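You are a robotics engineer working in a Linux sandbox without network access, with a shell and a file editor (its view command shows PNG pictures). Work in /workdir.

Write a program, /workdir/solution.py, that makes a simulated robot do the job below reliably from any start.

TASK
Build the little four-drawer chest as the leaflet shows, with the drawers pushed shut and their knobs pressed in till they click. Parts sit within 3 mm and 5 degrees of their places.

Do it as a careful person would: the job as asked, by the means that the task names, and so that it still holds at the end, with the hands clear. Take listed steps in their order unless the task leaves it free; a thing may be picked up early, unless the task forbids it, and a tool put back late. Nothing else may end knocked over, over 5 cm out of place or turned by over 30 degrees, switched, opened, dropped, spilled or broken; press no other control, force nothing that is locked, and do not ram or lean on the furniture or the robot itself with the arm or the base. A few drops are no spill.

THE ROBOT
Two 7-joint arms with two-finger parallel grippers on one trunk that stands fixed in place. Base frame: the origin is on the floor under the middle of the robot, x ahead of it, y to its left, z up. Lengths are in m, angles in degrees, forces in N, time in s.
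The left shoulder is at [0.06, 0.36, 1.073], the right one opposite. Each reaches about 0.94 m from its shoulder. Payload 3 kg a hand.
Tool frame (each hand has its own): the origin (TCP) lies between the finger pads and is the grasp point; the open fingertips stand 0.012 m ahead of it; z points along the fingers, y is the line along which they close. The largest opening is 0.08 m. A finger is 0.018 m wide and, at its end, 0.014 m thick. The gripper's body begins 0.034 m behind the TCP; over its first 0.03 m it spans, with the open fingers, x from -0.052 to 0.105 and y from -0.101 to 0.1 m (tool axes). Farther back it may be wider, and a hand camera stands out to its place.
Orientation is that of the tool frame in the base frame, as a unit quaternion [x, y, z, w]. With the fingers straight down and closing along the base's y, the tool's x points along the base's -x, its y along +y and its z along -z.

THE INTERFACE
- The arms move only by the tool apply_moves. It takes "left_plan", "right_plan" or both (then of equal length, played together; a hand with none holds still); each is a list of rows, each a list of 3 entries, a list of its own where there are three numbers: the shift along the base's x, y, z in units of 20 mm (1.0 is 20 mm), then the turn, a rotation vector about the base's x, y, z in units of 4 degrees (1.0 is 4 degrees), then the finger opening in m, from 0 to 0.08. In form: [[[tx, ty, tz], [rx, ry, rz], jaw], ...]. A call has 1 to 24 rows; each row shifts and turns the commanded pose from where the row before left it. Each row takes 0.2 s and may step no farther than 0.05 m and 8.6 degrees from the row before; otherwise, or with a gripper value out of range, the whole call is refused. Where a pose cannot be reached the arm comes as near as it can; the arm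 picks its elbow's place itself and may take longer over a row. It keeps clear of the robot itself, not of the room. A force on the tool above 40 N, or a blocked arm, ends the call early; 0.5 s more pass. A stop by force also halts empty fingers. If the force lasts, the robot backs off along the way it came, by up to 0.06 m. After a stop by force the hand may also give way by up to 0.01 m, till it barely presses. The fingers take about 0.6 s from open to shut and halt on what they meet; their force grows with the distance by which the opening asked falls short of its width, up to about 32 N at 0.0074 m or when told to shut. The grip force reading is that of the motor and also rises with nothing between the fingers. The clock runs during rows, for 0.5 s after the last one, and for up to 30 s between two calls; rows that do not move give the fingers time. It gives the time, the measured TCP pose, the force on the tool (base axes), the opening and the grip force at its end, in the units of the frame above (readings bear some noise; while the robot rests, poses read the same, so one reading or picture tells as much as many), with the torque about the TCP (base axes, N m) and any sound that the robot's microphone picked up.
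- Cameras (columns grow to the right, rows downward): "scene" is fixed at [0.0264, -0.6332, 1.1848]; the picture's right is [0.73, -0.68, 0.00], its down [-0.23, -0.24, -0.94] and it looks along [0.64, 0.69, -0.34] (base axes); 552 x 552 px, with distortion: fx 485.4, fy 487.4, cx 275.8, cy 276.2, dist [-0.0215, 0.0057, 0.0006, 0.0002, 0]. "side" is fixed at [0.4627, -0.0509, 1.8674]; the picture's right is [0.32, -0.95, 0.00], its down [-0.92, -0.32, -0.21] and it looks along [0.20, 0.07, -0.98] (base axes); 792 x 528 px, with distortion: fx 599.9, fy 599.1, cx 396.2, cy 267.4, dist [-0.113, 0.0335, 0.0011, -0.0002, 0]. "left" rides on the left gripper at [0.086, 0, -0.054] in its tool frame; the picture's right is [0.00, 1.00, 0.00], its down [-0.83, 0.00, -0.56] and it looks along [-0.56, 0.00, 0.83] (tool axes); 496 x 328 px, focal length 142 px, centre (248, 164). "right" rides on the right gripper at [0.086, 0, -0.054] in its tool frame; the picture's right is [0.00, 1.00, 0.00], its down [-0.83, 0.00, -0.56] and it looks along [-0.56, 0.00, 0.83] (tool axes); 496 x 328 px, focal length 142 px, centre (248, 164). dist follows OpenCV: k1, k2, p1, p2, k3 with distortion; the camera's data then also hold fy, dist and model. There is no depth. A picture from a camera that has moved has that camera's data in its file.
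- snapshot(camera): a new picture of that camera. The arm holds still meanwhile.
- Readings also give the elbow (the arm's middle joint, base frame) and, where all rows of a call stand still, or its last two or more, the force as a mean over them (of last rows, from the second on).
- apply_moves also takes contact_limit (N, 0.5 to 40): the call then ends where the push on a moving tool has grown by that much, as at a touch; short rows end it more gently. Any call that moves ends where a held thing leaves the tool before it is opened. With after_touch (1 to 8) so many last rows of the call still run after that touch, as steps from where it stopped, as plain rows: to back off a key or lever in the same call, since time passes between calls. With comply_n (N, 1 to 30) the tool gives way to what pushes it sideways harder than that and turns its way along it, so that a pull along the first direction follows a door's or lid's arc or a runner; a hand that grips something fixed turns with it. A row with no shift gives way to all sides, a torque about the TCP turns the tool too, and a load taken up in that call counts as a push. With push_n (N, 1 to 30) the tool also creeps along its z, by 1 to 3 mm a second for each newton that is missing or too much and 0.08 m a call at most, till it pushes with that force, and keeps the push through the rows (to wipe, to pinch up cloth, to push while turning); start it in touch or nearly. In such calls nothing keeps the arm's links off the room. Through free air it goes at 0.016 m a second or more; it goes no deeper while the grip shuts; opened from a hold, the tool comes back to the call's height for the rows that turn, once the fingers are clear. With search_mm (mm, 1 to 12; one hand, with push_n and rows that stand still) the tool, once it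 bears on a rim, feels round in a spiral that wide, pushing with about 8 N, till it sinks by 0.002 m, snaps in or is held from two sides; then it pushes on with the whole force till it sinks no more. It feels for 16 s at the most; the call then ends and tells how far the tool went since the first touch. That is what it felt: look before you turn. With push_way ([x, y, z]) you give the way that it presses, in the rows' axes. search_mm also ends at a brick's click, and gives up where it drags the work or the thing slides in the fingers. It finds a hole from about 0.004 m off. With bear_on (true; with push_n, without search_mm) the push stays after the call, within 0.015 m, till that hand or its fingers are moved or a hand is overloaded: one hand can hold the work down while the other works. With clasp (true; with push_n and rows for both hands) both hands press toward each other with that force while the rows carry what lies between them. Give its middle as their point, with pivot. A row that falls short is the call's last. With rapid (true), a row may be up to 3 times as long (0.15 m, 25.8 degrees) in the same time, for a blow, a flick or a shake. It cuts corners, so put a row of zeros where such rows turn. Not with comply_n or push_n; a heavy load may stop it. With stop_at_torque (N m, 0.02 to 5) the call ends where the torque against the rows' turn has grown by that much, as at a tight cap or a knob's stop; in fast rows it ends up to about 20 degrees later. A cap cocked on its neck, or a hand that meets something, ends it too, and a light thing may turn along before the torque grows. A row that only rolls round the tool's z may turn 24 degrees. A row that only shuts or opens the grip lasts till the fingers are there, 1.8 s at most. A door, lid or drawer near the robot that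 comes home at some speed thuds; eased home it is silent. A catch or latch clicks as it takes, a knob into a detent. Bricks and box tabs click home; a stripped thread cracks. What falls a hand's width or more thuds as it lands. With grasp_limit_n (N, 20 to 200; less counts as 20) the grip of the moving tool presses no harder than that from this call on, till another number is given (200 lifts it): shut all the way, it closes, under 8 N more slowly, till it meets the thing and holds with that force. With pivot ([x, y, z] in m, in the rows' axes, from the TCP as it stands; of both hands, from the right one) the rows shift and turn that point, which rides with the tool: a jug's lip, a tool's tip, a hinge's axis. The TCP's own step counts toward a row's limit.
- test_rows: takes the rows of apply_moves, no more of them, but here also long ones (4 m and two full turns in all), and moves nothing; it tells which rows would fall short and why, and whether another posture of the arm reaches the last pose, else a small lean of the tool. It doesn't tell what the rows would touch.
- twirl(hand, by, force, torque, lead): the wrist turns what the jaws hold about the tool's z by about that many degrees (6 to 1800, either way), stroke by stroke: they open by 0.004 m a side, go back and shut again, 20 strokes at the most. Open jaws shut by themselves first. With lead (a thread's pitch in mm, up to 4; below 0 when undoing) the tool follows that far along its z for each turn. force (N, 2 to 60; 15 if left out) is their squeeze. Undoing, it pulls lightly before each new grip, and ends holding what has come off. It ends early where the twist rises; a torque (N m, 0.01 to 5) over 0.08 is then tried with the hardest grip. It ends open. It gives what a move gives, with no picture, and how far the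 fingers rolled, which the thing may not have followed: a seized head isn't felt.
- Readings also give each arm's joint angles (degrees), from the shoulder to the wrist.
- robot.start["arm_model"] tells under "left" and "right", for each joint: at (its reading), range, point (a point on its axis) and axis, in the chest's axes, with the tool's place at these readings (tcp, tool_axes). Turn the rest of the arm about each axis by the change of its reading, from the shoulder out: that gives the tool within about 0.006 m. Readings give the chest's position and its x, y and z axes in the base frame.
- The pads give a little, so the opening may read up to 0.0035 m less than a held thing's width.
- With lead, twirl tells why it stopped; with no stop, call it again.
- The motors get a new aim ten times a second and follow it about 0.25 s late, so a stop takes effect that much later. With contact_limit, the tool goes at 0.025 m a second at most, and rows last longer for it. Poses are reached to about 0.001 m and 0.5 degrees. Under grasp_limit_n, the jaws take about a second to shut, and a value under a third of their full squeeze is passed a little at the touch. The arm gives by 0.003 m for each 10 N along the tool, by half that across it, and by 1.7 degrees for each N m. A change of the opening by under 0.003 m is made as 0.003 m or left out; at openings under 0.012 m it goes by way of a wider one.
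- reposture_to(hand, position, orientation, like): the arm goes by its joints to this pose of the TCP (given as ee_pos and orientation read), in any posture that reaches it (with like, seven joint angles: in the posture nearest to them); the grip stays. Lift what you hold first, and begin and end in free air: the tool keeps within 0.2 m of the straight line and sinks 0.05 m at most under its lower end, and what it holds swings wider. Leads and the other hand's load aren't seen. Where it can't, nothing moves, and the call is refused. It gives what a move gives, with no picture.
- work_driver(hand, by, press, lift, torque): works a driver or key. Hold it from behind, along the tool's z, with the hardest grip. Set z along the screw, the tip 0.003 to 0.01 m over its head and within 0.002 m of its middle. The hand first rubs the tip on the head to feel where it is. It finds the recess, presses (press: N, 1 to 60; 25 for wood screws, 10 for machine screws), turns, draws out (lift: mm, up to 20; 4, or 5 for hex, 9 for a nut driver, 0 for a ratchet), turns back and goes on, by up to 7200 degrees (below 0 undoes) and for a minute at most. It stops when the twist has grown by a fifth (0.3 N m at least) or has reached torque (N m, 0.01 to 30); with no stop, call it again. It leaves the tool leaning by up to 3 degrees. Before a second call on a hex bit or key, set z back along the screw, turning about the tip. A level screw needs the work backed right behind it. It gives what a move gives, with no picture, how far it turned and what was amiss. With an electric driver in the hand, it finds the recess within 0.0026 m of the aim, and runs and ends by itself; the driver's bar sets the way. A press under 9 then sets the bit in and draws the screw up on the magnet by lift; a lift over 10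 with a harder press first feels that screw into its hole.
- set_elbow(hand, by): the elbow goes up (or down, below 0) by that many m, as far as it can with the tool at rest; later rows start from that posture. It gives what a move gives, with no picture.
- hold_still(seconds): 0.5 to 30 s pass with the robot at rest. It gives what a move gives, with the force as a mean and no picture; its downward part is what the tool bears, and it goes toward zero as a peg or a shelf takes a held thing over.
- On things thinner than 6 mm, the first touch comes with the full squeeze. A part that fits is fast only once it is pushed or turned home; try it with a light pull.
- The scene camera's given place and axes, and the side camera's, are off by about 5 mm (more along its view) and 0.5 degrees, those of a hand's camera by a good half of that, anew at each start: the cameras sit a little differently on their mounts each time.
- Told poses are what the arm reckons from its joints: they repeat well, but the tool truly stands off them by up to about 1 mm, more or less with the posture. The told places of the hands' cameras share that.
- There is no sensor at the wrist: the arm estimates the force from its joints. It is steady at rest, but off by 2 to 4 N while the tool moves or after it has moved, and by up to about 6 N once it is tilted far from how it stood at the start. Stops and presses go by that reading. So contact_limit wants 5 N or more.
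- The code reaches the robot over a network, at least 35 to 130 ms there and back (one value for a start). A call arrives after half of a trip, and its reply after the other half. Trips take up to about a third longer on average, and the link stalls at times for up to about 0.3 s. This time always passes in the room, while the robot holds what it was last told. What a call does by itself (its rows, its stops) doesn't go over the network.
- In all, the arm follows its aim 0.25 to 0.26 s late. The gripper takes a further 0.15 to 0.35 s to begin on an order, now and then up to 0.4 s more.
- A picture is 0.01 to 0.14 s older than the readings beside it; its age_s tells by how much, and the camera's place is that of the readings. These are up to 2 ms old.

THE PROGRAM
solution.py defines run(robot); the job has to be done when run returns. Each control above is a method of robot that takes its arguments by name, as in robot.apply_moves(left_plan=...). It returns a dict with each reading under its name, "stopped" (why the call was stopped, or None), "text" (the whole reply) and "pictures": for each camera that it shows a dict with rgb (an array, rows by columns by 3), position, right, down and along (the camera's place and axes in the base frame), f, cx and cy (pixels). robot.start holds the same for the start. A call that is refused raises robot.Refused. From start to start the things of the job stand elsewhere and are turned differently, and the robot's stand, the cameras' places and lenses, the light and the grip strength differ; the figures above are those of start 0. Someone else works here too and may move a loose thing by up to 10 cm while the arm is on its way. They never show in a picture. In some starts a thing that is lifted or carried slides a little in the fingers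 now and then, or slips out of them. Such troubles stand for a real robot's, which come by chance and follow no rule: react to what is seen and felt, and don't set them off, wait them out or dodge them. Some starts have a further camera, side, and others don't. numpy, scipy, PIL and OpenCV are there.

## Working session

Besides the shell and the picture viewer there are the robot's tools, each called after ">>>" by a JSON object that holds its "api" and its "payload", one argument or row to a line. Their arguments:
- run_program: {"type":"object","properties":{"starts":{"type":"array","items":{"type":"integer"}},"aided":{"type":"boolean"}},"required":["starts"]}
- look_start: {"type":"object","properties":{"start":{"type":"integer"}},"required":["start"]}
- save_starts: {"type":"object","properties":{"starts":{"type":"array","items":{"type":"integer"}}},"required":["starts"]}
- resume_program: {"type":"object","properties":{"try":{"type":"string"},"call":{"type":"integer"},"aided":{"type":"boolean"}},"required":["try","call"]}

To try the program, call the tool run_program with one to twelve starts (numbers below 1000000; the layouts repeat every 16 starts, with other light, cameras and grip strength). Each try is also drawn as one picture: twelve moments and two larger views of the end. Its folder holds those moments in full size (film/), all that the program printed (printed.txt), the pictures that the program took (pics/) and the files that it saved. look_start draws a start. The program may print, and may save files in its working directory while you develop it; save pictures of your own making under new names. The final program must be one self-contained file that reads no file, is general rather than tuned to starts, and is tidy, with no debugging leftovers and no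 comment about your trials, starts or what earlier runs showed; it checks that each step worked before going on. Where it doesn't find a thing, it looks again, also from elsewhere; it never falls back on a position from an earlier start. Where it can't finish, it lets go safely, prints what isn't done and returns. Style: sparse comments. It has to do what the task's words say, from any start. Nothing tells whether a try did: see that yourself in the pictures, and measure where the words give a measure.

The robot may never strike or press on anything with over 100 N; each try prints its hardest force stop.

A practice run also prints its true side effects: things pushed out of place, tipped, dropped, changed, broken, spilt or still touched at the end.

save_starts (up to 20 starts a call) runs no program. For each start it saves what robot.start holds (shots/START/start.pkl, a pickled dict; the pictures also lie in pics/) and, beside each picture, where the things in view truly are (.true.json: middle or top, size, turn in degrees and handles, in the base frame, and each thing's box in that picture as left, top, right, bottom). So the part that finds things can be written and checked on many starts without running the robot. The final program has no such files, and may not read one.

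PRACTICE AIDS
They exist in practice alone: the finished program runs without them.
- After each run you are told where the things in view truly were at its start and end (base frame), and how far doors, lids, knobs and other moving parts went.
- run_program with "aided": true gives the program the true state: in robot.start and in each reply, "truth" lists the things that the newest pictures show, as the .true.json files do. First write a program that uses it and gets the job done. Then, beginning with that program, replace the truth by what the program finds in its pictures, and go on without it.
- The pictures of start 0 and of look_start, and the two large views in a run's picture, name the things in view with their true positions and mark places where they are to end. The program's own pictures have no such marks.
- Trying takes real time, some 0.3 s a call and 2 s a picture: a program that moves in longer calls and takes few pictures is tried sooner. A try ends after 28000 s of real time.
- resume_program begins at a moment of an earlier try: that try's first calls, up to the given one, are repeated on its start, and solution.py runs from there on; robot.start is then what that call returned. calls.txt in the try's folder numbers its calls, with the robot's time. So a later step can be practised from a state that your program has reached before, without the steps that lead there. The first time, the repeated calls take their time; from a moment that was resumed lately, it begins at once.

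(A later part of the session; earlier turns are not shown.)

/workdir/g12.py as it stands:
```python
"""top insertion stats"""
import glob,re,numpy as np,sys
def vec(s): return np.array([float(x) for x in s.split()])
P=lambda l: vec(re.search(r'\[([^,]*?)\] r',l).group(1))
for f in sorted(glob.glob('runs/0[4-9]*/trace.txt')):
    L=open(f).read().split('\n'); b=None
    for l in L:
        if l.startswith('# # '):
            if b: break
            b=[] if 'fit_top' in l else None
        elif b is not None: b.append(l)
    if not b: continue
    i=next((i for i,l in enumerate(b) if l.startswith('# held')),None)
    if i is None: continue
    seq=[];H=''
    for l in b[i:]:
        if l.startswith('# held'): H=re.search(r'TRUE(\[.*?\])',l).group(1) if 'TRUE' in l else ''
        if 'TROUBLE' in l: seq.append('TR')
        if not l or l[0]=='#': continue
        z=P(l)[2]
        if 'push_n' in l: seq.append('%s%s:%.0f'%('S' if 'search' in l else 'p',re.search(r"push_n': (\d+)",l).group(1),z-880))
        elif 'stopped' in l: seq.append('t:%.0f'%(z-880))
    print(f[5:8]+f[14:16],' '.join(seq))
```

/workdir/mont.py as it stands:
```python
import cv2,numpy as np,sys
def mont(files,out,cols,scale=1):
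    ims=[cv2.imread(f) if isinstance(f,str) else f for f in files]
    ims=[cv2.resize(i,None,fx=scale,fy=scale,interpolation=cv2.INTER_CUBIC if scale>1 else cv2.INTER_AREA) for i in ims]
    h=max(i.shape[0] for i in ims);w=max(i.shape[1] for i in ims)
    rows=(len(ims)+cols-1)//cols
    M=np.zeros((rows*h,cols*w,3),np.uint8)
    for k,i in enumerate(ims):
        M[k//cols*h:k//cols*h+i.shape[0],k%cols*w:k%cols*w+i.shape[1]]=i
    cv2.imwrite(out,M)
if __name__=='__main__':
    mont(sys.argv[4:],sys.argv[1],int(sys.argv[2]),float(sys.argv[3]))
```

```bash
cd /workdir; cat src/h_mover.py
```

```text
# ---------------------------------------------------------------- moving among the things

REST_POSTURE = np.radians([0, -6, 0, 130, 0, 55, 0])
HAND_BODY = [(-24, 24, -105, 105, -106, -33), (-55, -20, -19, 19, -83, -39), (20, 90, -15, 15, -101, -60),
             (74, 96, -14, 14, -62, -45), (80, 107, -14, 14, -80, -57), (-48, 48, -48, 48, -230, -106)]


@functools.lru_cache(None)
def hand_shape(jaw_mm):
    j = jaw_mm / 2
    finger = [(-9, 9, j, j + 14.5, -6, 12.4), (-10.5, 10.5, j + 2, j + 20, -14, -6), (-11, 11, j + 6, j + 26, -36, -14)]
    return Shape(finger + [(a, b, -d, -c, e, f) for a, b, c, d, e, f in finger] + HAND_BODY, step=4)


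def hand_at(T, jaw):
    return Thing("hand", hand_shape(round(jaw / MM)), T)


def clear(poses, jaw, things, margin=MM, held=None):
    """Whether the hand, and what it holds, keeps off the things at all these poses."""
    movers = [hand_at(np.eye(4), jaw)] + [held] * bool(held)
    return not any(touch(m.shape, T @ m.pose, t.shape, t.pose, margin) for T in poses for m in movers for t in things)


def stretch(arm, T):
    """How far the wrist is from the shoulder with the tool at T."""
    return np.linalg.norm(move(T, (0, 0, -0.21)) - arm.chain.shoulder)


def in_range(arm, poses):
    return all(stretch(arm, T) < 0.81 for T in poses)


class Mover:
    """Picks arms, postures and routes. An option is (arm, the tool poses it has to follow, a note for the caller)."""

    def __init__(self, robot):
        self.robot, self.world = robot, World()
        self.arms = make_arms(robot, self.world.bench)
        self.steadying = None

    def obstacles(self, arm, *but):
        other = arm.other
        return self.world.obstacles(*but) + [hand_at(other.pose, other.jaw)] * (other is self.steadying)

    def nearest_arms(self, *poses):
        return sorted(self.arms, key=lambda arm: max(np.linalg.norm(T[:3, 3] - arm.chain.shoulder) for T in poses))

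    def home(self, arm):
        heading, (x, y, _) = yaw_of(self.world.bench.pose), arm.chain.shoulder
        return flat(x, y, self.world.level + 0.33, heading) @ tool_at((0.35, 0, 0.02), 0)

    def aloft(self, arm, T):
        """A pose over T that has room for a change of posture: high, off the leaflet and not too near the shoulder."""
        bench = self.world.bench.pose
        x, y, _ = move(inv(bench), T[:3, 3])
        if arm.other is self.steadying:
            y = (y + move(inv(bench), self.home(arm)[:3, 3])[1]) / 2
        poses = [frame(move(bench, (x, y, 0.32)), T[:3, :3]) for x in np.arange(min(x, 0.1), 0.2, 0.02)]
        return next((pose for pose in poses if stretch(arm, pose) > 0.27), poses[-1])

    def routes(self, arm, B):
        """Ways to B that keep clear of things: across at the level of either end, or as little above it as may be."""
        A, things, jaw = arm.pose, self.obstacles(arm), max(arm.jaw, arm.width)
        d, levels = between(A, B), sorted((A[2, 3], B[2, 3]), reverse=True)
        inward, along = self.world.bench.pose[:3, :2].T
        bends = [inward * (inward @ d[:3]), along * (along @ d[:3]), d[:3] / 2 - 0.08 * inward]
        halves = [np.r_[bend, d[3:] / 2] for bend in bends]
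        if apart(A, B)[1] > 170:
            halves += [np.r_[bend, d[3:] / 2 - np.pi * unit(d[3:])] for bend in [d[:3] / 2] + bends]
        for margin, low in itertools.product((0.011, 0.002, 0), levels[:1 + int(abs(d[2]) > 0.03)]):
            vias = [[]] + [[nudged(A, half)] for half in halves]
            for z in np.arange(low, max(low + 0.01, self.world.level + 0.42), 0.012):
                if not vias or z > low + 0.01 and not clear([at_height(A, z), at_height(B, z)], jaw, things, 0):
                    break
                blocked = []
                for via in vias:
                    legs = [at_height(T, z) for T in [A, *via, B]]
                    checked = [A] * int(z < A[2, 3]) + legs + [B] * int(z < B[2, 3])
                    if clear(sampled(checked, 0.015, 8), jaw, things, margin, arm.held):
                        yield legs + [B]
                    else:
                        blocked.append(via)
                vias = blocked

    def route(self, arm, B, may_strain=True):
        """A way to B that the arm can follow, if possible with ease."""
        strained = []
        for way in self.routes(arm, B):
            if self.ease(arm, [arm.pose] + way, arm.joints[None])[0] <= 0:
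                strained.append(way)
            elif arm.can_follow(*way):
                return way
        return next((way for way in strained if may_strain and arm.can_follow(*way)), None)

    def try_travel(self, arm, T, jaw=None, may_strain=True):
        way = self.route(arm, T, may_strain)
        if way:
            arm.go(*way, pace=0.03 if arm.held else 0.045, jaw=jaw)
        off, angle = apart(arm.pose, T)
        return off < 0.006 and angle < 3

    def travel(self, arm, T):
        if not (self.try_travel(arm, T) or self.try_travel(arm, T)):
            raise Trouble(f"the {arm.hand} hand did not get to its place")

    def retire(self, arm):
        home = self.home(arm)
        if arm is not self.steadying and apart(arm.pose, home)[0] > 0.03:
            arm.raise_elbow()
            if not self.try_travel(arm, home, may_strain=False) and not arm.held:
                self.reposture(arm, home, REST_POSTURE)

    def leave_chest(self):
        if self.steadying:
            arm, self.steadying = self.steadying, None
            arm.shift(UP * 0.04, 0.008)
            self.retire(arm)

    def swing_up(self, arm):
        """Lifts the hand by turning the whole arm about its shoulder, which no limit of the wrist can hinder."""
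        shoulder, way = arm.chain.shoulder, [arm.pose]
        axis = unit(np.cross(arm.pose[:3, 3] - shoulder, UP))
        step = frame(shoulder, Rotation.from_rotvec(0.06 * axis).as_matrix()) @ frame(-shoulder)
        while way[-1][2, 3] < self.world.level + 0.26 and len(way) < 20:
            way.append(step @ way[-1])
        if clear(way, arm.width, self.obstacles(arm), 0.005) and arm.can_follow(*way):
            return not arm.go(*way)["stopped"]

    def reposture(self, arm, T, like):
        here, home = arm.pose, self.home(arm)[:3, 3]
        places = (home, (home + here[:3, 3]) / 2 + 0.07 * UP)
        starts = [self.aloft(arm, here)] + [frame(p, here[:3, :3]) for p in places]
        try:
            if any(self.try_travel(arm, start, may_strain=False) for start in starts) or self.swing_up(arm):
                leeway = arm.leeway(np.linspace(arm.joints, like, 9))
                return leeway.min() >= min(0, leeway[0]) and bool(arm.reposture(T, like))
        except Trouble:
            return False

    def ease(self, arm, poses, q):
        """For each posture at the first pose: its least margin, in degrees, while it follows the poses."""
        things = self.world.obstacles(self.world.leaflet)
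        worst = np.full(len(q), 25.0)
        for T in sampled(poses, 0.08, 20)[1:] or poses:
            alive = worst > 0
            if not alive.any():
                break
            q = q.copy()
            q[alive], reached, joints = arm.chain.solve(T, q[alive], 5)
            forearm = np.linspace(joints[:, 3], joints[:, 5], 4, axis=1)
            room = np.min([t.shape.distance(move(inv(t.pose), forearm)) for t in things], (0, 2)) - 0.07
            elbow = np.min([joints[:, 3, 2] - arm.chain.shoulder[2] + 0.06, 0.115 - arm.chain.swing(joints),
                            arm.leeway(q[alive]) - 0.01], 0)
            twist = 75 - np.degrees(np.abs(q[alive, 2]))
            margins = [worst[alive], arm.chain.margin(q[alive]), twist, room * 500, elbow * 200]
            worst[alive] = np.min(margins, 0) * reached
        return worst

    def postures(self, arm, poses):
        """Postures at the first pose from which the arm can follow the poses, the easiest first."""
        if not in_range(arm, poses):
            return []
        seeds = np.random.default_rng(0).uniform(*arm.chain.limits.T, (32, 7)) * (0.3, 0.5, 0.2, 1, 1, 0.8, 1)
        seeds[:, 0] += np.arctan2(*(poses[0][:2, 3] - arm.chain.shoulder[:2])[::-1])
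        q, reached, _ = arm.chain.solve(poses[0], seeds, 30)
        q = q[reached & (np.abs(q[:, 2]) < 1.2)]
        ease = self.ease(arm, poses[:1] + poses, q)
        kept = []
        for i in np.argsort(10 * np.abs(q[:, 2]) + 2 * np.abs(q[:, 4]) - ease):
            if ease[i] > 3 and all(np.abs(q[i] - other).max() > 0.5 for other in kept):
                kept.append(q[i])
        return kept

    def can_do(self, arm, poses):
        way = self.route(arm, poses[0])
        onward = poses[1:2] if arm.other.held else poses[1:]  # a hand that hands something over is gone by then
        return way is not None and arm.can_follow(*way, *onward)

    def choose(self, options):
        """The first option that its arm can follow, after a change of posture if need be; None if there is none."""
        later = []
        for arm in set(self.arms) - {self.steadying}:
            arm.raise_elbow()
        for option in options:
            arm, poses, _ = option
            if not in_range(arm, poses):
                continue
            levels = (max(arm.pose[2, 3], self.world.level + 0.18), poses[0][2, 3] + 0.03)
            ways = ([arm.pose, at_height(arm.pose, z), at_height(poses[0], z)] + poses for z in levels)
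            if any(self.ease(arm, way, arm.joints[None])[0] > 3 for way in ways):
                self.retire(arm.other)
                if self.can_do(arm, poses):
                    return option
            later.append(option)
            if len(later) % 6 == 0 and (option := self.choose_posture(later[-6:])):
                return option
        return self.choose_posture(later[len(later) // 6 * 6:])

    def choose_posture(self, options):
        for option in options:
            arm, poses, _ = option
            high = self.aloft(arm, poses[0])
            for q in [] if arm.held else self.postures(arm, [high] + poses)[:2]:
                self.retire(arm.other)
                if self.reposture(arm, high, q) and self.can_do(arm, poses):
                    return option
```

```bash
cd /workdir; cat runs/062_start85/printed.txt | cut -c1-150; python3 pv.py 062_start85 list 24 62
```

```text
trouble: the right side panel slipped out of the fingers
trouble: the back panel is not in its seat
trouble: no way to fit the back panel
trouble: the back panel was not found
trouble: no way to fit the back panel
trouble: the back panel was not found
trouble: the back panel was not found
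trouble: no way to fit the back panel
trouble: no way to fit the back panel
Not finished: no way to fit the back panel - not fitted: back panel, dowel, dowel, top, drawer, drawer, drawer, drawer, knob, knob, knob, knob
v24 c129 t180.1 l [725 298 809] | v25 c138 t197.9 l [811  85 833] | v26 c140 t199.7 l [810  84 794] | v27 c150 t228.6 l [676 109 816] | v28 c155 t234.3 l [626 458 896] | v29 c157 t236.2 l [627 458 875] | v30 c165 t249.5 l [682 175 869] | v31 c167 t250.6 l [682 176 862] | v32 c175 t261.9 l [680 178 881] | v33 c180 t264.8 l [622 327 895] | v34 c182 t265.9 l [622 328 875] | v35 c194 t278.4 l [ 622  330 1001] | v36 c199 t282.9 l [621 327 896] | v37 c201 t284.7 l [621 327 875] | v38 c209 t298.9 l [681  43 870] | v39 c211 t300.1 l [681  43 872] | v40 c213 t301.4 l [679  42 874] | v41 c221 t313.0 l [678  44 892] | v42 c226 t317.1 l [621 393 895] | v43 c228 t318.1 l [621 392 875] | v44 c236 t332.1 l [671 111 870] | v45 c238 t333.6 l [670 110 863] | v46 c240 t335.2 l [672 111 863] | v47 c248 t347.0 l [669 112 881] | v48 c255 t353.9 l [597 254 886] | v49 c257 t357.3 l [597 254 887] | v50 c259 t359.4 l [597 254 867] | v51 c266 t370.9 l [721 147 964] | v52 c268 t372.9 l [720 149 956] | v53 c270 t373.9 l [720 148 956] | v54 c272 t375.1 l [720 148 955] | v55 c308 t480.1 l [724 111 900] | v56 c313 t484.8 l [724 110 950] | v57 c319 t490.3 l [724 110 901] | v58 c324 t500.5 l [735  76 901] | v59 c329 t504.7 l [734  76 951] | v60 c334 t508.4 l [734  76 951] | v61 c339 t512.9 l [735  77 900] | v62 c344 t526.6 l [725  76 901] | 
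```

```bash
cd /workdir; python3 pv.py 062_start85 34 35 37 38 39 40 41 46 47
```

```text
(no output)
```

View /tmp/a.png

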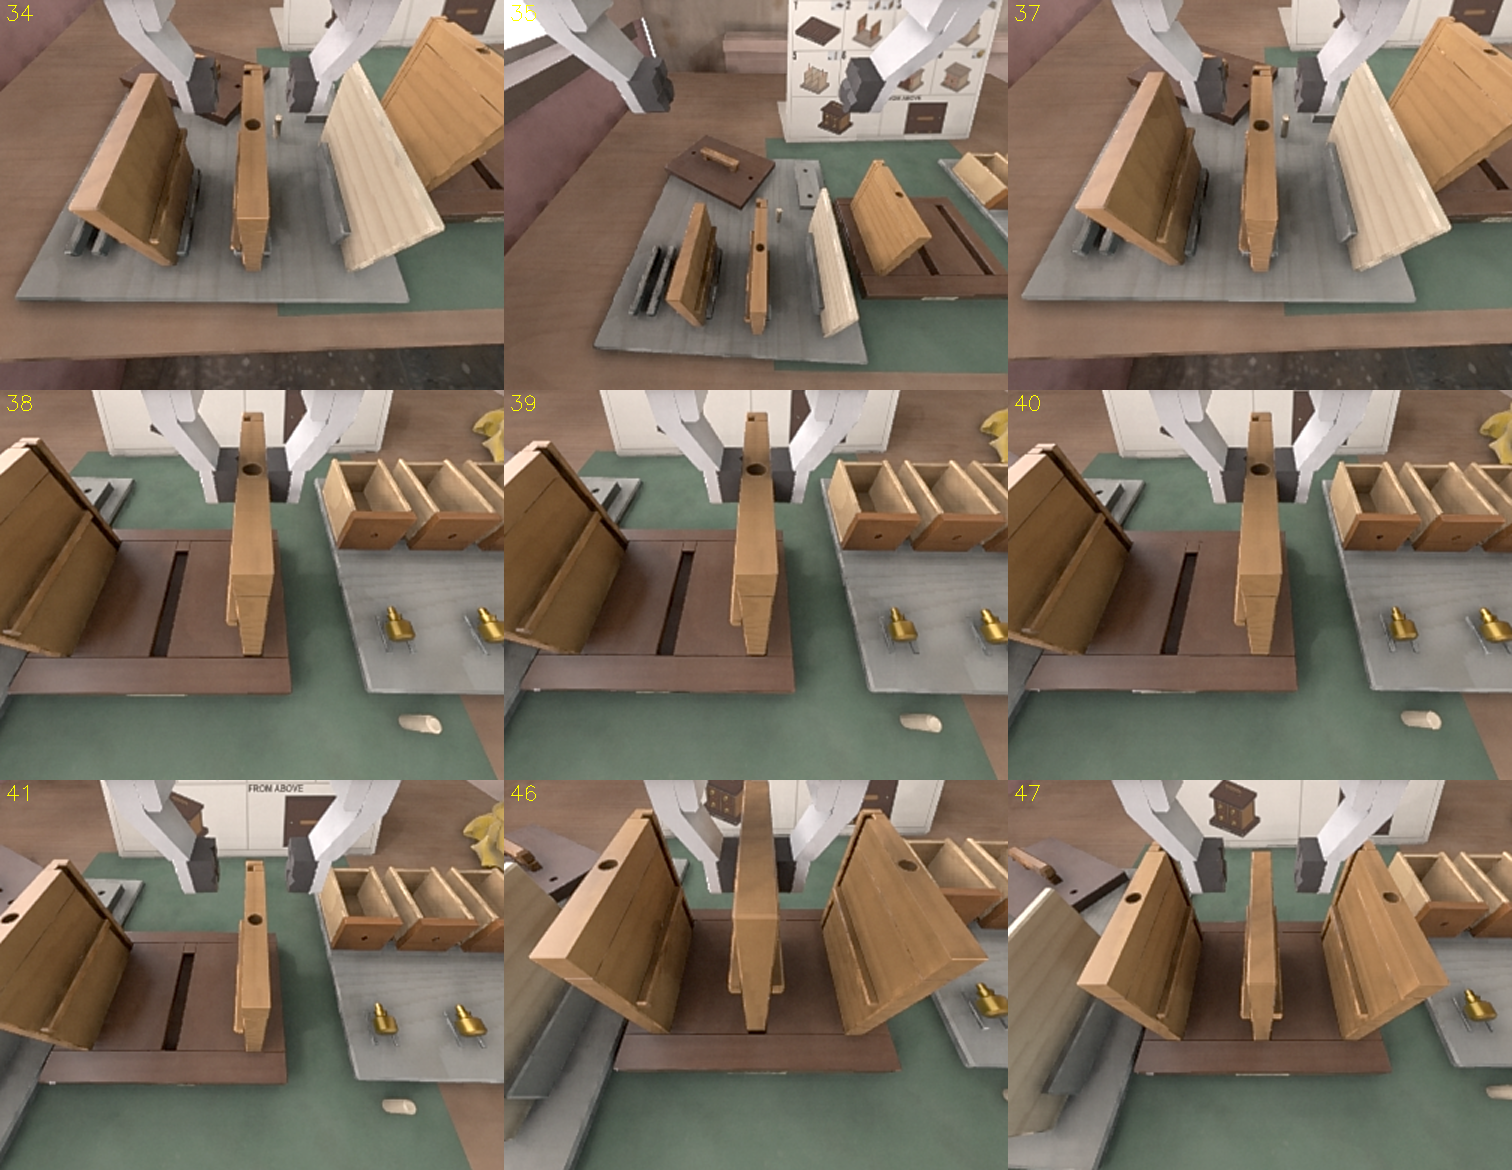

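```bash
cd /workdir; python3 pv.py 062_start85 50 51 53 54 55 57; sed -n '272,305p' runs/062_start85/calls.txt | awk '{printf "%s:%s:%s ",$1,$2,substr($4,1,5)}'
```

```text
272:375.1:snaps 273:376.1:apply 274:377.1:apply 275:379.0:apply 276:379.8:apply 277:380.9:apply 278:381.9:apply 279:385.4:apply 280:386.7:apply 281:389.2:apply 282:390.1:apply 283:391.7:apply 284:393.0:apply 285:393.1:test_ 286:394.2:apply 287:395.0:apply 288:395.9:apply 289:397.3:apply 290:398.9:apply 291:401.2:apply 292:407.8:hold_ 293:414.5:hold_ 294:421.1:hold_ 295:427.8:hold_ 296:434.4:hold_ 297:441.0:hold_ 298:447.7:hold_ 299:454.3:hold_ 300:461.0:hold_ 301:467.6:hold_ 302:474.2:hold_ 303:476.3:apply 304:476.4:test_ 305:476.6:test_ 
```

View /tmp/a.png

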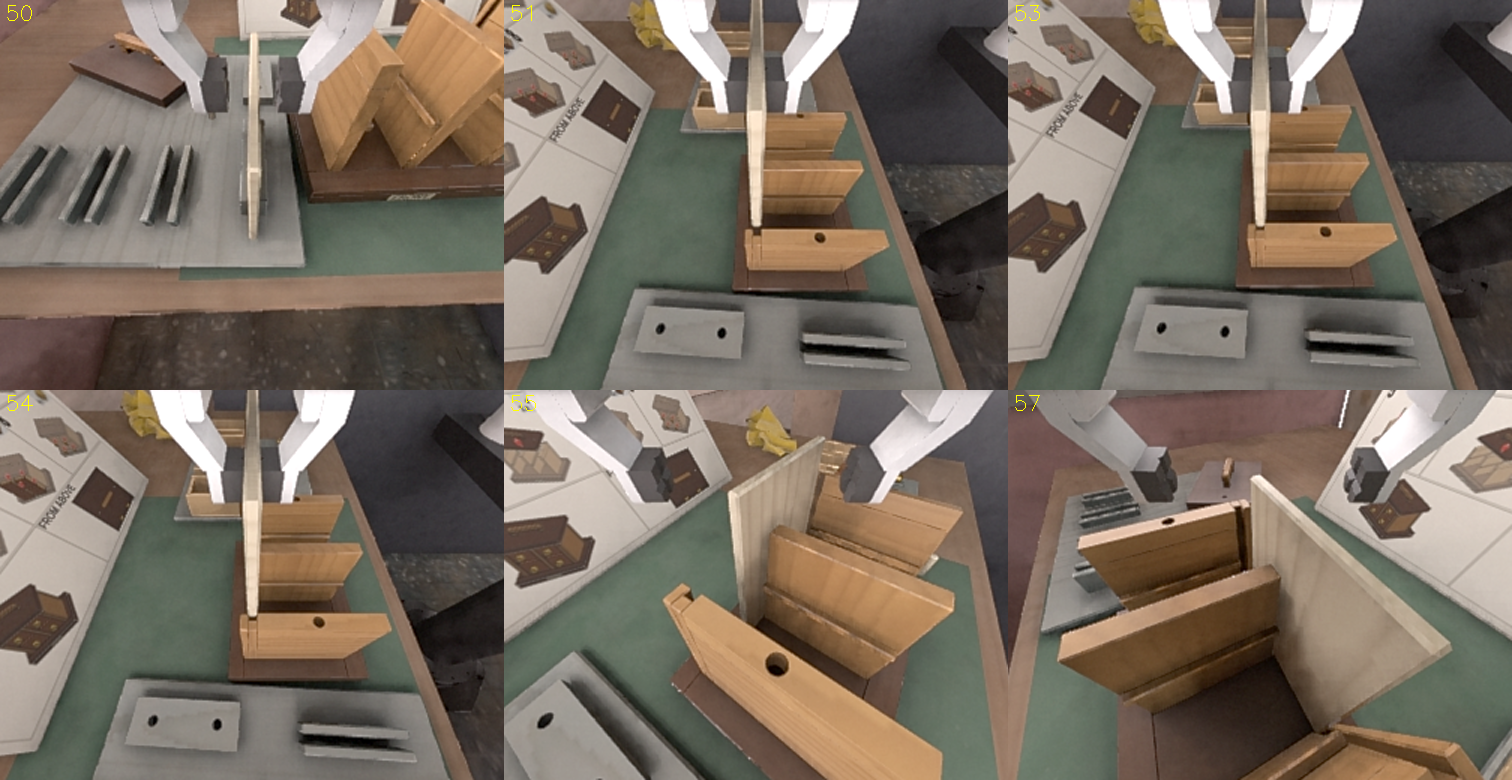

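```bash
cd /workdir; sed -e "s/'fit_top' in l/'fit_panel' in l and (cnt:=cnt+1)==4/; s/b=None$/b=None; cnt=0/; s/z-880/z-849.5/g; s/print(f\[5:8\]+f\[14:16\],/print(f[5:8]+f[14:16],H.replace('  ',' '),/; s/if l.startswith('# held'): H=/if l.startswith('# held') and not seq: H=/" g12.py > g14.py; python3 g14.py
```

```text
04033 [-0.6 0.1 -0.2] t:-0 p12:-0
04042 [0.8 0.7 0.3] p12:0
04044 [-0.4 0.2 -1.2] p12:-0
04334 [ 0.1 -0.1 1.2] p12:-1
04343 [0.1 0.3 0.6] p12:-1
04349 [ 0.7 -0.1 1.9] p12:-1
04358 [-0.6 -2. -4.3] t:0 p12:-1 p12:20
04437 [ 0.5 -1.1 -1.4] p12:0
04439 [-0.3 -1.5 -5.4] p12:6 p12:21
04446 [ 0.4 -0.4 -1.7] p12:5
04465 [-0.1 -1.5 -0.7] t:1 p12:-1
04548 [-0.3 1.7 1.4] p12:-1
04551 [-0.1 -0.8 1.3] p12:-1
04552 [-0.1 1.3 1.8] p12:-1
04562 [-1.3 -0.1 1.4] t:-1 p12:-1
04655 [ 0.2 -0.1 0.3] p12:-0
04656 [-0.8 0.4 1. ] p12:-1
04657 [-0.2 -0.6 -0.1] p12:0
04661 [-0.3 -1.1 1. ] p12:-2
05166 [-0.6 -1.  1.5] p12:-2
05167 [0.5 0.1 0. ] p12:1
05168 [-0.2 -0.2 1.8] p12:-2
05169 [-1. -0.4 0.8] p12:-1
05170 [-0.3 0.8 -0.6] p12:-0
05172 [ 0.6 1.2 -2.1] p12:0
06067 [-0.2 1. -0.5] p12:0
06068 [-0.2 5.6 -1. ] t:93 p9:92 t:92 p9:90 t:90 p9:88 t:47 p12:40 t:56 t:56 p12:56 p30:56
06069 [-0.5 -0.7 0.1] p12:-0
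06070 [-0.2 1.1 -0.1] p12:0
06073 [ 0.1 0.1 -0.2] p12:-1
06074 [ 0.2 -0.8 0.6] p12:-1
06175 [-0.3 -0. -0.2] p12:-1
06176 [ 0.1 -0.2 -0. ] p12:-1
06177 [-0.6 -0.1 0.4] p12:0
06178 [0.7 0.3 0.1] p12:0
06179 [ 0.4 -1.6 -0.2] p12:-0
06383 [ 0.4 -0.3 0.2] p12:0
06384 [-0.8 -0.8 1. ] p12:-1
06385 [ 0.7 0.9 -1.3] p12:-0
06387 [-0.7 0.7 1.6] p12:-1
```

```bash
cd /workdir; sed -n '76,200p' lib.py; cat build.py; cat devlib.py; ls x*.py
```

```text
def setworld(W,e):
    W.rack.pose,W.board.pose=e['rack'],e['board']
    if 'bench' in e:
        W.bench.pose=e['bench']; W.leaflet.shape=Shape(e['leaflet'][0].reshape(-1,6)/MM,step=12); W.leaflet.pose=e['leaflet'][1]
    for p,(pose,hand,fitted,seat) in zip(W.parts,e['parts']):
        if fitted: W.attach(p,seat)
        p.pose,p.hand=pose,hand
    return W
def job_from(run,i,start=None):
    import mock
    e=loadall(rundir(run)+'/troubles.pkl')[i]; n=int(rundir(run).split('start')[-1])%16
    f=mock.Fake(n); f.start.update({k:v for k,v in e['state'].items() if k!='pictures'}); 
    for h in HANDS: f.q[h]=np.radians(f.start[h+'_joint angles']); f.T[h]=frame(f.start[h+'_ee_pos'],Rotation.from_quat(f.start[h+'_orientation']).as_matrix())
    chest=frame(f.start['chest position'],np.array(f.start['chest axes']).T); f.ch={h:Chain(f.start['arm_model'][h],chest) for h in HANDS}
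    j=Job(f); setworld(j.world,e); j.station=e['station']
    for a,jaw,E in zip(j.arms,e['jaws'],e['eyes']):
        a.jaw=jaw; a.eye.pose=E; a.held=next((p for p in j.world.parts if p.hand==a.hand),None)
        if e['steadying']==a.hand: j.steadying=a
    return j
import glob,sys
if len(sys.argv)>1:
    s=''.join(open(f).read() for f in sorted(glob.glob('/workdir/src/[a-z]_*.py')))+open('/workdir/devlib.py').read()+'\n'+open(sys.argv[1]).read()
else:
    s=''.join(open(f).read() for f in sorted(glob.glob('/workdir/src/[a-z]_*.py')))
compile(s,'solution.py','exec')
open('/workdir/solution.py','w').write(s)

import pickle
np.set_printoptions(suppress=True,linewidth=200)
def show(T):
    return '%s r%s'%(np.round(T[:3,3]*1000,1),np.round(Rotation.from_matrix(T[:3,:3]).as_euler('xyz',degrees=True),1))
def truth_things(truth):
    out=[]
    for t in [t for t in truth if 'foot_top_z' in t]:
        x,y,z=t['centre']; T=flat(x,y,t['foot_top_z'][0],t['yaw']); n=t['name']
        m={'chest plinth':(PLINTH,mm(0,0,0)),'left side panel':(LEFT_SIDE,mm(-3,0,0)),'right side panel':(RIGHT_SIDE,mm(3,0,0)),'middle panel':(MIDDLE,mm(0,0,0)),'back panel':(BACK,mm(0,0,0)),'dowel':(DOWEL,mm(0,0,0)),'chest top':(TOP,mm(0,0,0)),'small drawer':(DRAWER,mm(0,0,0)),'drawer knob':(KNOB,mm(0,0,10))}
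        if n in m: out.append(Thing(n,m[n][0],T@m[n][1]))
    return out
def tr(arm,name):
    return [(t['centre'],t['yaw'],t['tilt']) for t in arm.state['truth'] if t['name']==name]
def say(arm,tag,r=None):
    extra='' if r is None else ' | '.join(l for l in r['text'].split('\n') if not l.startswith(('left_','right_','chest','time_s','left joints','right joints')))
    print(tag,show(arm.pose),'F',arm.force,'M',arm.reading('torque'),'w',arm.width,extra)
_call=Arm.call
def _traced(self,control,**a):
    r=_call(self,control,**a)
    extra=' | '.join(l for l in r['text'].split('\n') if not l.startswith(('left_','right_','chest','time_s','left joints','right joints','stops so far')))
    opts={k:v for k,v in a.items() if not k.endswith('_plan') and k not in('like','orientation','position')}
    n=len(a.get(self.hand+'_plan',[]))
    with open('trace.txt','a') as f: f.write('%.1f %s %s n%d %s %s F%s w%.4f %s @e%s q%s\n'%(r['time_s'],self.hand[0],control[:5],n,opts or '',show(self.pose),self.force,self.width,extra[:200],np.round(self.reading('elbow')*100).astype(int).tolist(),np.round(np.degrees(self.joints)).astype(int).tolist()))
    return r
Arm.call=_traced
_LOG=[]
_View=View.__init__
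def _logged(self,picture,eye,jaw,other_tool=None):
    _View(self,picture,eye,jaw,other_tool)
    d={k:(np.asarray(v,np.uint8) if k=='rgb' else v) for k,v in picture.items()}
    with open('views.pkl','ab') as f: pickle.dump((eye.hand,d,jaw,other_tool,eye.pose),f)
View.__init__=_logged
x0.py
x1.py
x2.py
x3.py
x4.py
```

```bash
cd /workdir; cat src/d_visionb.py | sed -n '1,191p' | grep -n -E "^def |^class " ; grep -n -E "^def |^class " src/d_vision.py; sed -n '/^def fit(/,/^def calibrate_on/p' src/d_vision.py; sed -n '/^class Eye/,/^class View/p' src/d_vision.py
```

```text
5:class Chart:
77:def peaks(score, width, count):
82:def greenness(rgb):
88:def paleness(rgb):
95:def glint(rgb):
101:def brassiness(rgb):
106:def tones(rgb):
113:def palette(views, thing, others):
124:def tinted(view, colours, others, level):
134:def tumbles(chart, shape, last):
163:def find_mat(views, z):
182:def bench_height(views, mat):
11:class Thing:
19:class Eye:
26:class View:
130:def edge_map(image):
139:def doubled(normals):
143:def sigmas(x, y, z, rx, ry, rz, axes=np.eye(3)):
148:def hinged(spread, T):
156:def fit(views, free, scene=(), reaches=(3, 2, 1.2)):
189:def grade(thing, found):
204:def edge_errors(view, thing, points, target, normals):
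216:def guesses(views, thing, spread, scene=(), count=3, tries=3000):
236:def best_fit(views, thing, poses, spread, scene=()):
246:def locate(views, thing, spread, scene=(), count=3):
250:def refine(views, thing, near, spreads, scene):
263:def calibrate_on_fingers(eye, views):
def fit(views, free, scene=(), reaches=(3, 2, 1.2)):
    """Refines the poses of the things and eyes in free ({item: sigmas of its first guess}) from the views' edges."""
    items = list(free)
    things = [t for t in items if isinstance(t, Thing)]
    scene = list(dict.fromkeys(things + list(scene)))
    first = [item.pose.copy() for item in items]
    prior = linalg.block_diag(*(np.linalg.inv(free[item]).T @ np.linalg.inv(free[item]) for item in items))
    for reach in reaches:
        found = []
        for view, thing in itertools.product(views, things):
            points, pixels, normals, line, way = view.edges(thing, scene)
            if len(points):
                offset, strength = view.find_edges(pixels, normals, line, reach)
                spacing = np.linalg.norm(np.gradient(pixels, axis=0), axis=1) if len(pixels) > 1 else 1
                weight = np.clip((strength - 3) / 15, 0, 1) * np.clip(spacing / 3, 0.1, 1)
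                weight /= 1 + 0.13 * np.bincount(line, weight)[line]  # the samples of a line share part of their error
                target, worth = pixels + offset[:, None] * normals, np.bincount(line)[line] ** -0.5
                found.append((view, thing, points, target, normals, weight, strength, way, worth))
        for scale in (reach * 0.6, reach * 0.4, reach * 0.3):
            H = prior.copy()
            g = prior @ np.concatenate([between(T, item.pose) for T, item in zip(first, items)])
            for view, thing, points, target, normals, weight, *_ in found:
                error, blocks = edge_errors(view, thing, points, target, normals)
                J = np.hstack([blocks.get(item, np.zeros((len(error), 6))) for item in items])
                w = weight / (1 + (error / scale) ** 2) ** 2 / 0.7 ** 2
                H += J.T @ (J * w[:, None])
                g += J.T @ (w * error)
            for item, step in zip(items, np.linalg.solve(H, -g).reshape(-1, 6)):
                item.pose = nudged(item.pose, step)
    for thing in things:
        grade(thing, [f for f in found if f[1] is thing])


def grade(thing, found):
    """Sets a thing's match: the share of its edges that show, with most weight on the way they show least in."""
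    thing.match, thing.count = 0.0, sum(len(f[2]) for f in found)
    if found:
        hits = np.concatenate([(np.abs(edge_errors(*f[:5])[0]) < 0.7) & (f[6] > 6) for f in found])
        ways, worth = (np.concatenate([f[i] for f in found]) for i in (7, 8))
        shown, whole = np.bincount(ways, hits * worth), np.bincount(ways, worth)
        telling = whole > 0.08 * whole.sum()
        thing.match = float(2 * shown.sum() / whole.sum() + (shown[telling] / whole[telling]).min()) / 3
        if thing.shape is KNOB and not thing.hand:  # its colour tells more than its edges
            core = move(thing.pose, KNOB_CORE)[None]
            brass = np.mean([view.sample(view.project(core), view.brass) for view, *_ in found])
            thing.match = thing.match / 2 + 2 * brass


def edge_errors(view, thing, points, target, normals):
    T, camera = view.placed(thing), view.camera
    world = move(T, points)
    c = move(inv(camera), world)
    ray = c[:, :2] / c[:, 2:]
    error = ((ray * view.f + view.centre - target) * normals).sum(1)
    slope = (np.c_[normals, -(normals * ray).sum(1)] * view.f / c[:, 2:]) @ camera[:3, :3].T
    R, Q = view.parent(thing)[:3, :3], view.tool[:3, :3]
    return error, {thing: np.c_[slope @ R, np.cross(world - T[:3, 3], slope) @ R],
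                   view.eye: -np.c_[slope @ Q, np.cross(world - camera[:3, 3], slope) @ Q]}


def guesses(views, thing, spread, scene=(), count=3, tries=3000):
    """The few distinct poses within spread of the thing's own whose edges fall best on those of the views."""
    steps = np.random.default_rng(0).uniform(-1, 1, (tries, 6)) @ spread.T
    steps[0] = 0
    turns, score = Rotation.from_rotvec(steps[:, 3:]).as_matrix() @ thing.pose[:3, :3], np.zeros(tries)
    for view in views:
        points, _, normals, line, _ = view.edges(thing, scene, crowd=0)
        if len(points):
            worth = np.cumsum(np.bincount(line)[line] ** -0.5)
            some = np.searchsorted(worth, np.linspace(0, worth[-1], 150))
            placed = points[some] @ turns.transpose(0, 2, 1) + (thing.pose[:3, 3] + steps[:, :3])[:, None]
            found = view.sample(view.project(move(view.parent(thing), placed)), view.edge_map)
            score += (found * doubled(normals[some])).sum((1, 2)) * worth[-1]
    size, best = thing.shape.radius, []
    while len(best) < count and score.max() > -np.inf:
        best.append(steps[score.argmax()])
        score[np.linalg.norm((steps - best[-1]) * [1, 1, 1, size, size, size], axis=1) < 3 * MM] = -np.inf
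    return [nudged(thing.pose, step) for step in best]


def best_fit(views, thing, poses, spread, scene=()):
    """Fits the thing from each of the poses and keeps the outcome that matches best."""
    outcomes = []
    for thing.pose in poses:
        fit(views, {thing: spread}, scene)
        outcomes.append((thing.match, thing.count, thing.pose))
    thing.match, thing.count, thing.pose = max(outcomes, key=lambda o: o[0] * o[1] / (o[1] + 10))
    return thing.match


def locate(views, thing, spread, scene=(), count=3):
    return best_fit(views, thing, guesses(views, thing, spread, scene, count), spread / 2, scene)


def refine(views, thing, near, spreads, scene):
    """Fits the thing where it is thought to be; a pose within one of the spreads has to match clearly better."""
    before = thing.pose
    outcomes = [(best_fit(views, thing, [before], near, scene), 0, thing.pose)]
    for spread in spreads:
        if max(match for match, *_ in outcomes) < 0.85:
            thing.pose = before
            starts = guesses(views, thing, spread, scene)
            outcomes.append((best_fit(views, thing, starts, near, scene), 0.05 + 0.05 * len(outcomes), thing.pose))
    thing.match, _, thing.pose = max(outcomes, key=lambda o: o[0] - o[1])
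    return thing.match


def calibrate_on_fingers(eye, views):
class Eye:
    """A hand's camera; its mount is refined from what it sees."""

    def __init__(self, hand):
        self.hand, self.pose = hand, MOUNT.copy()


class View:
```

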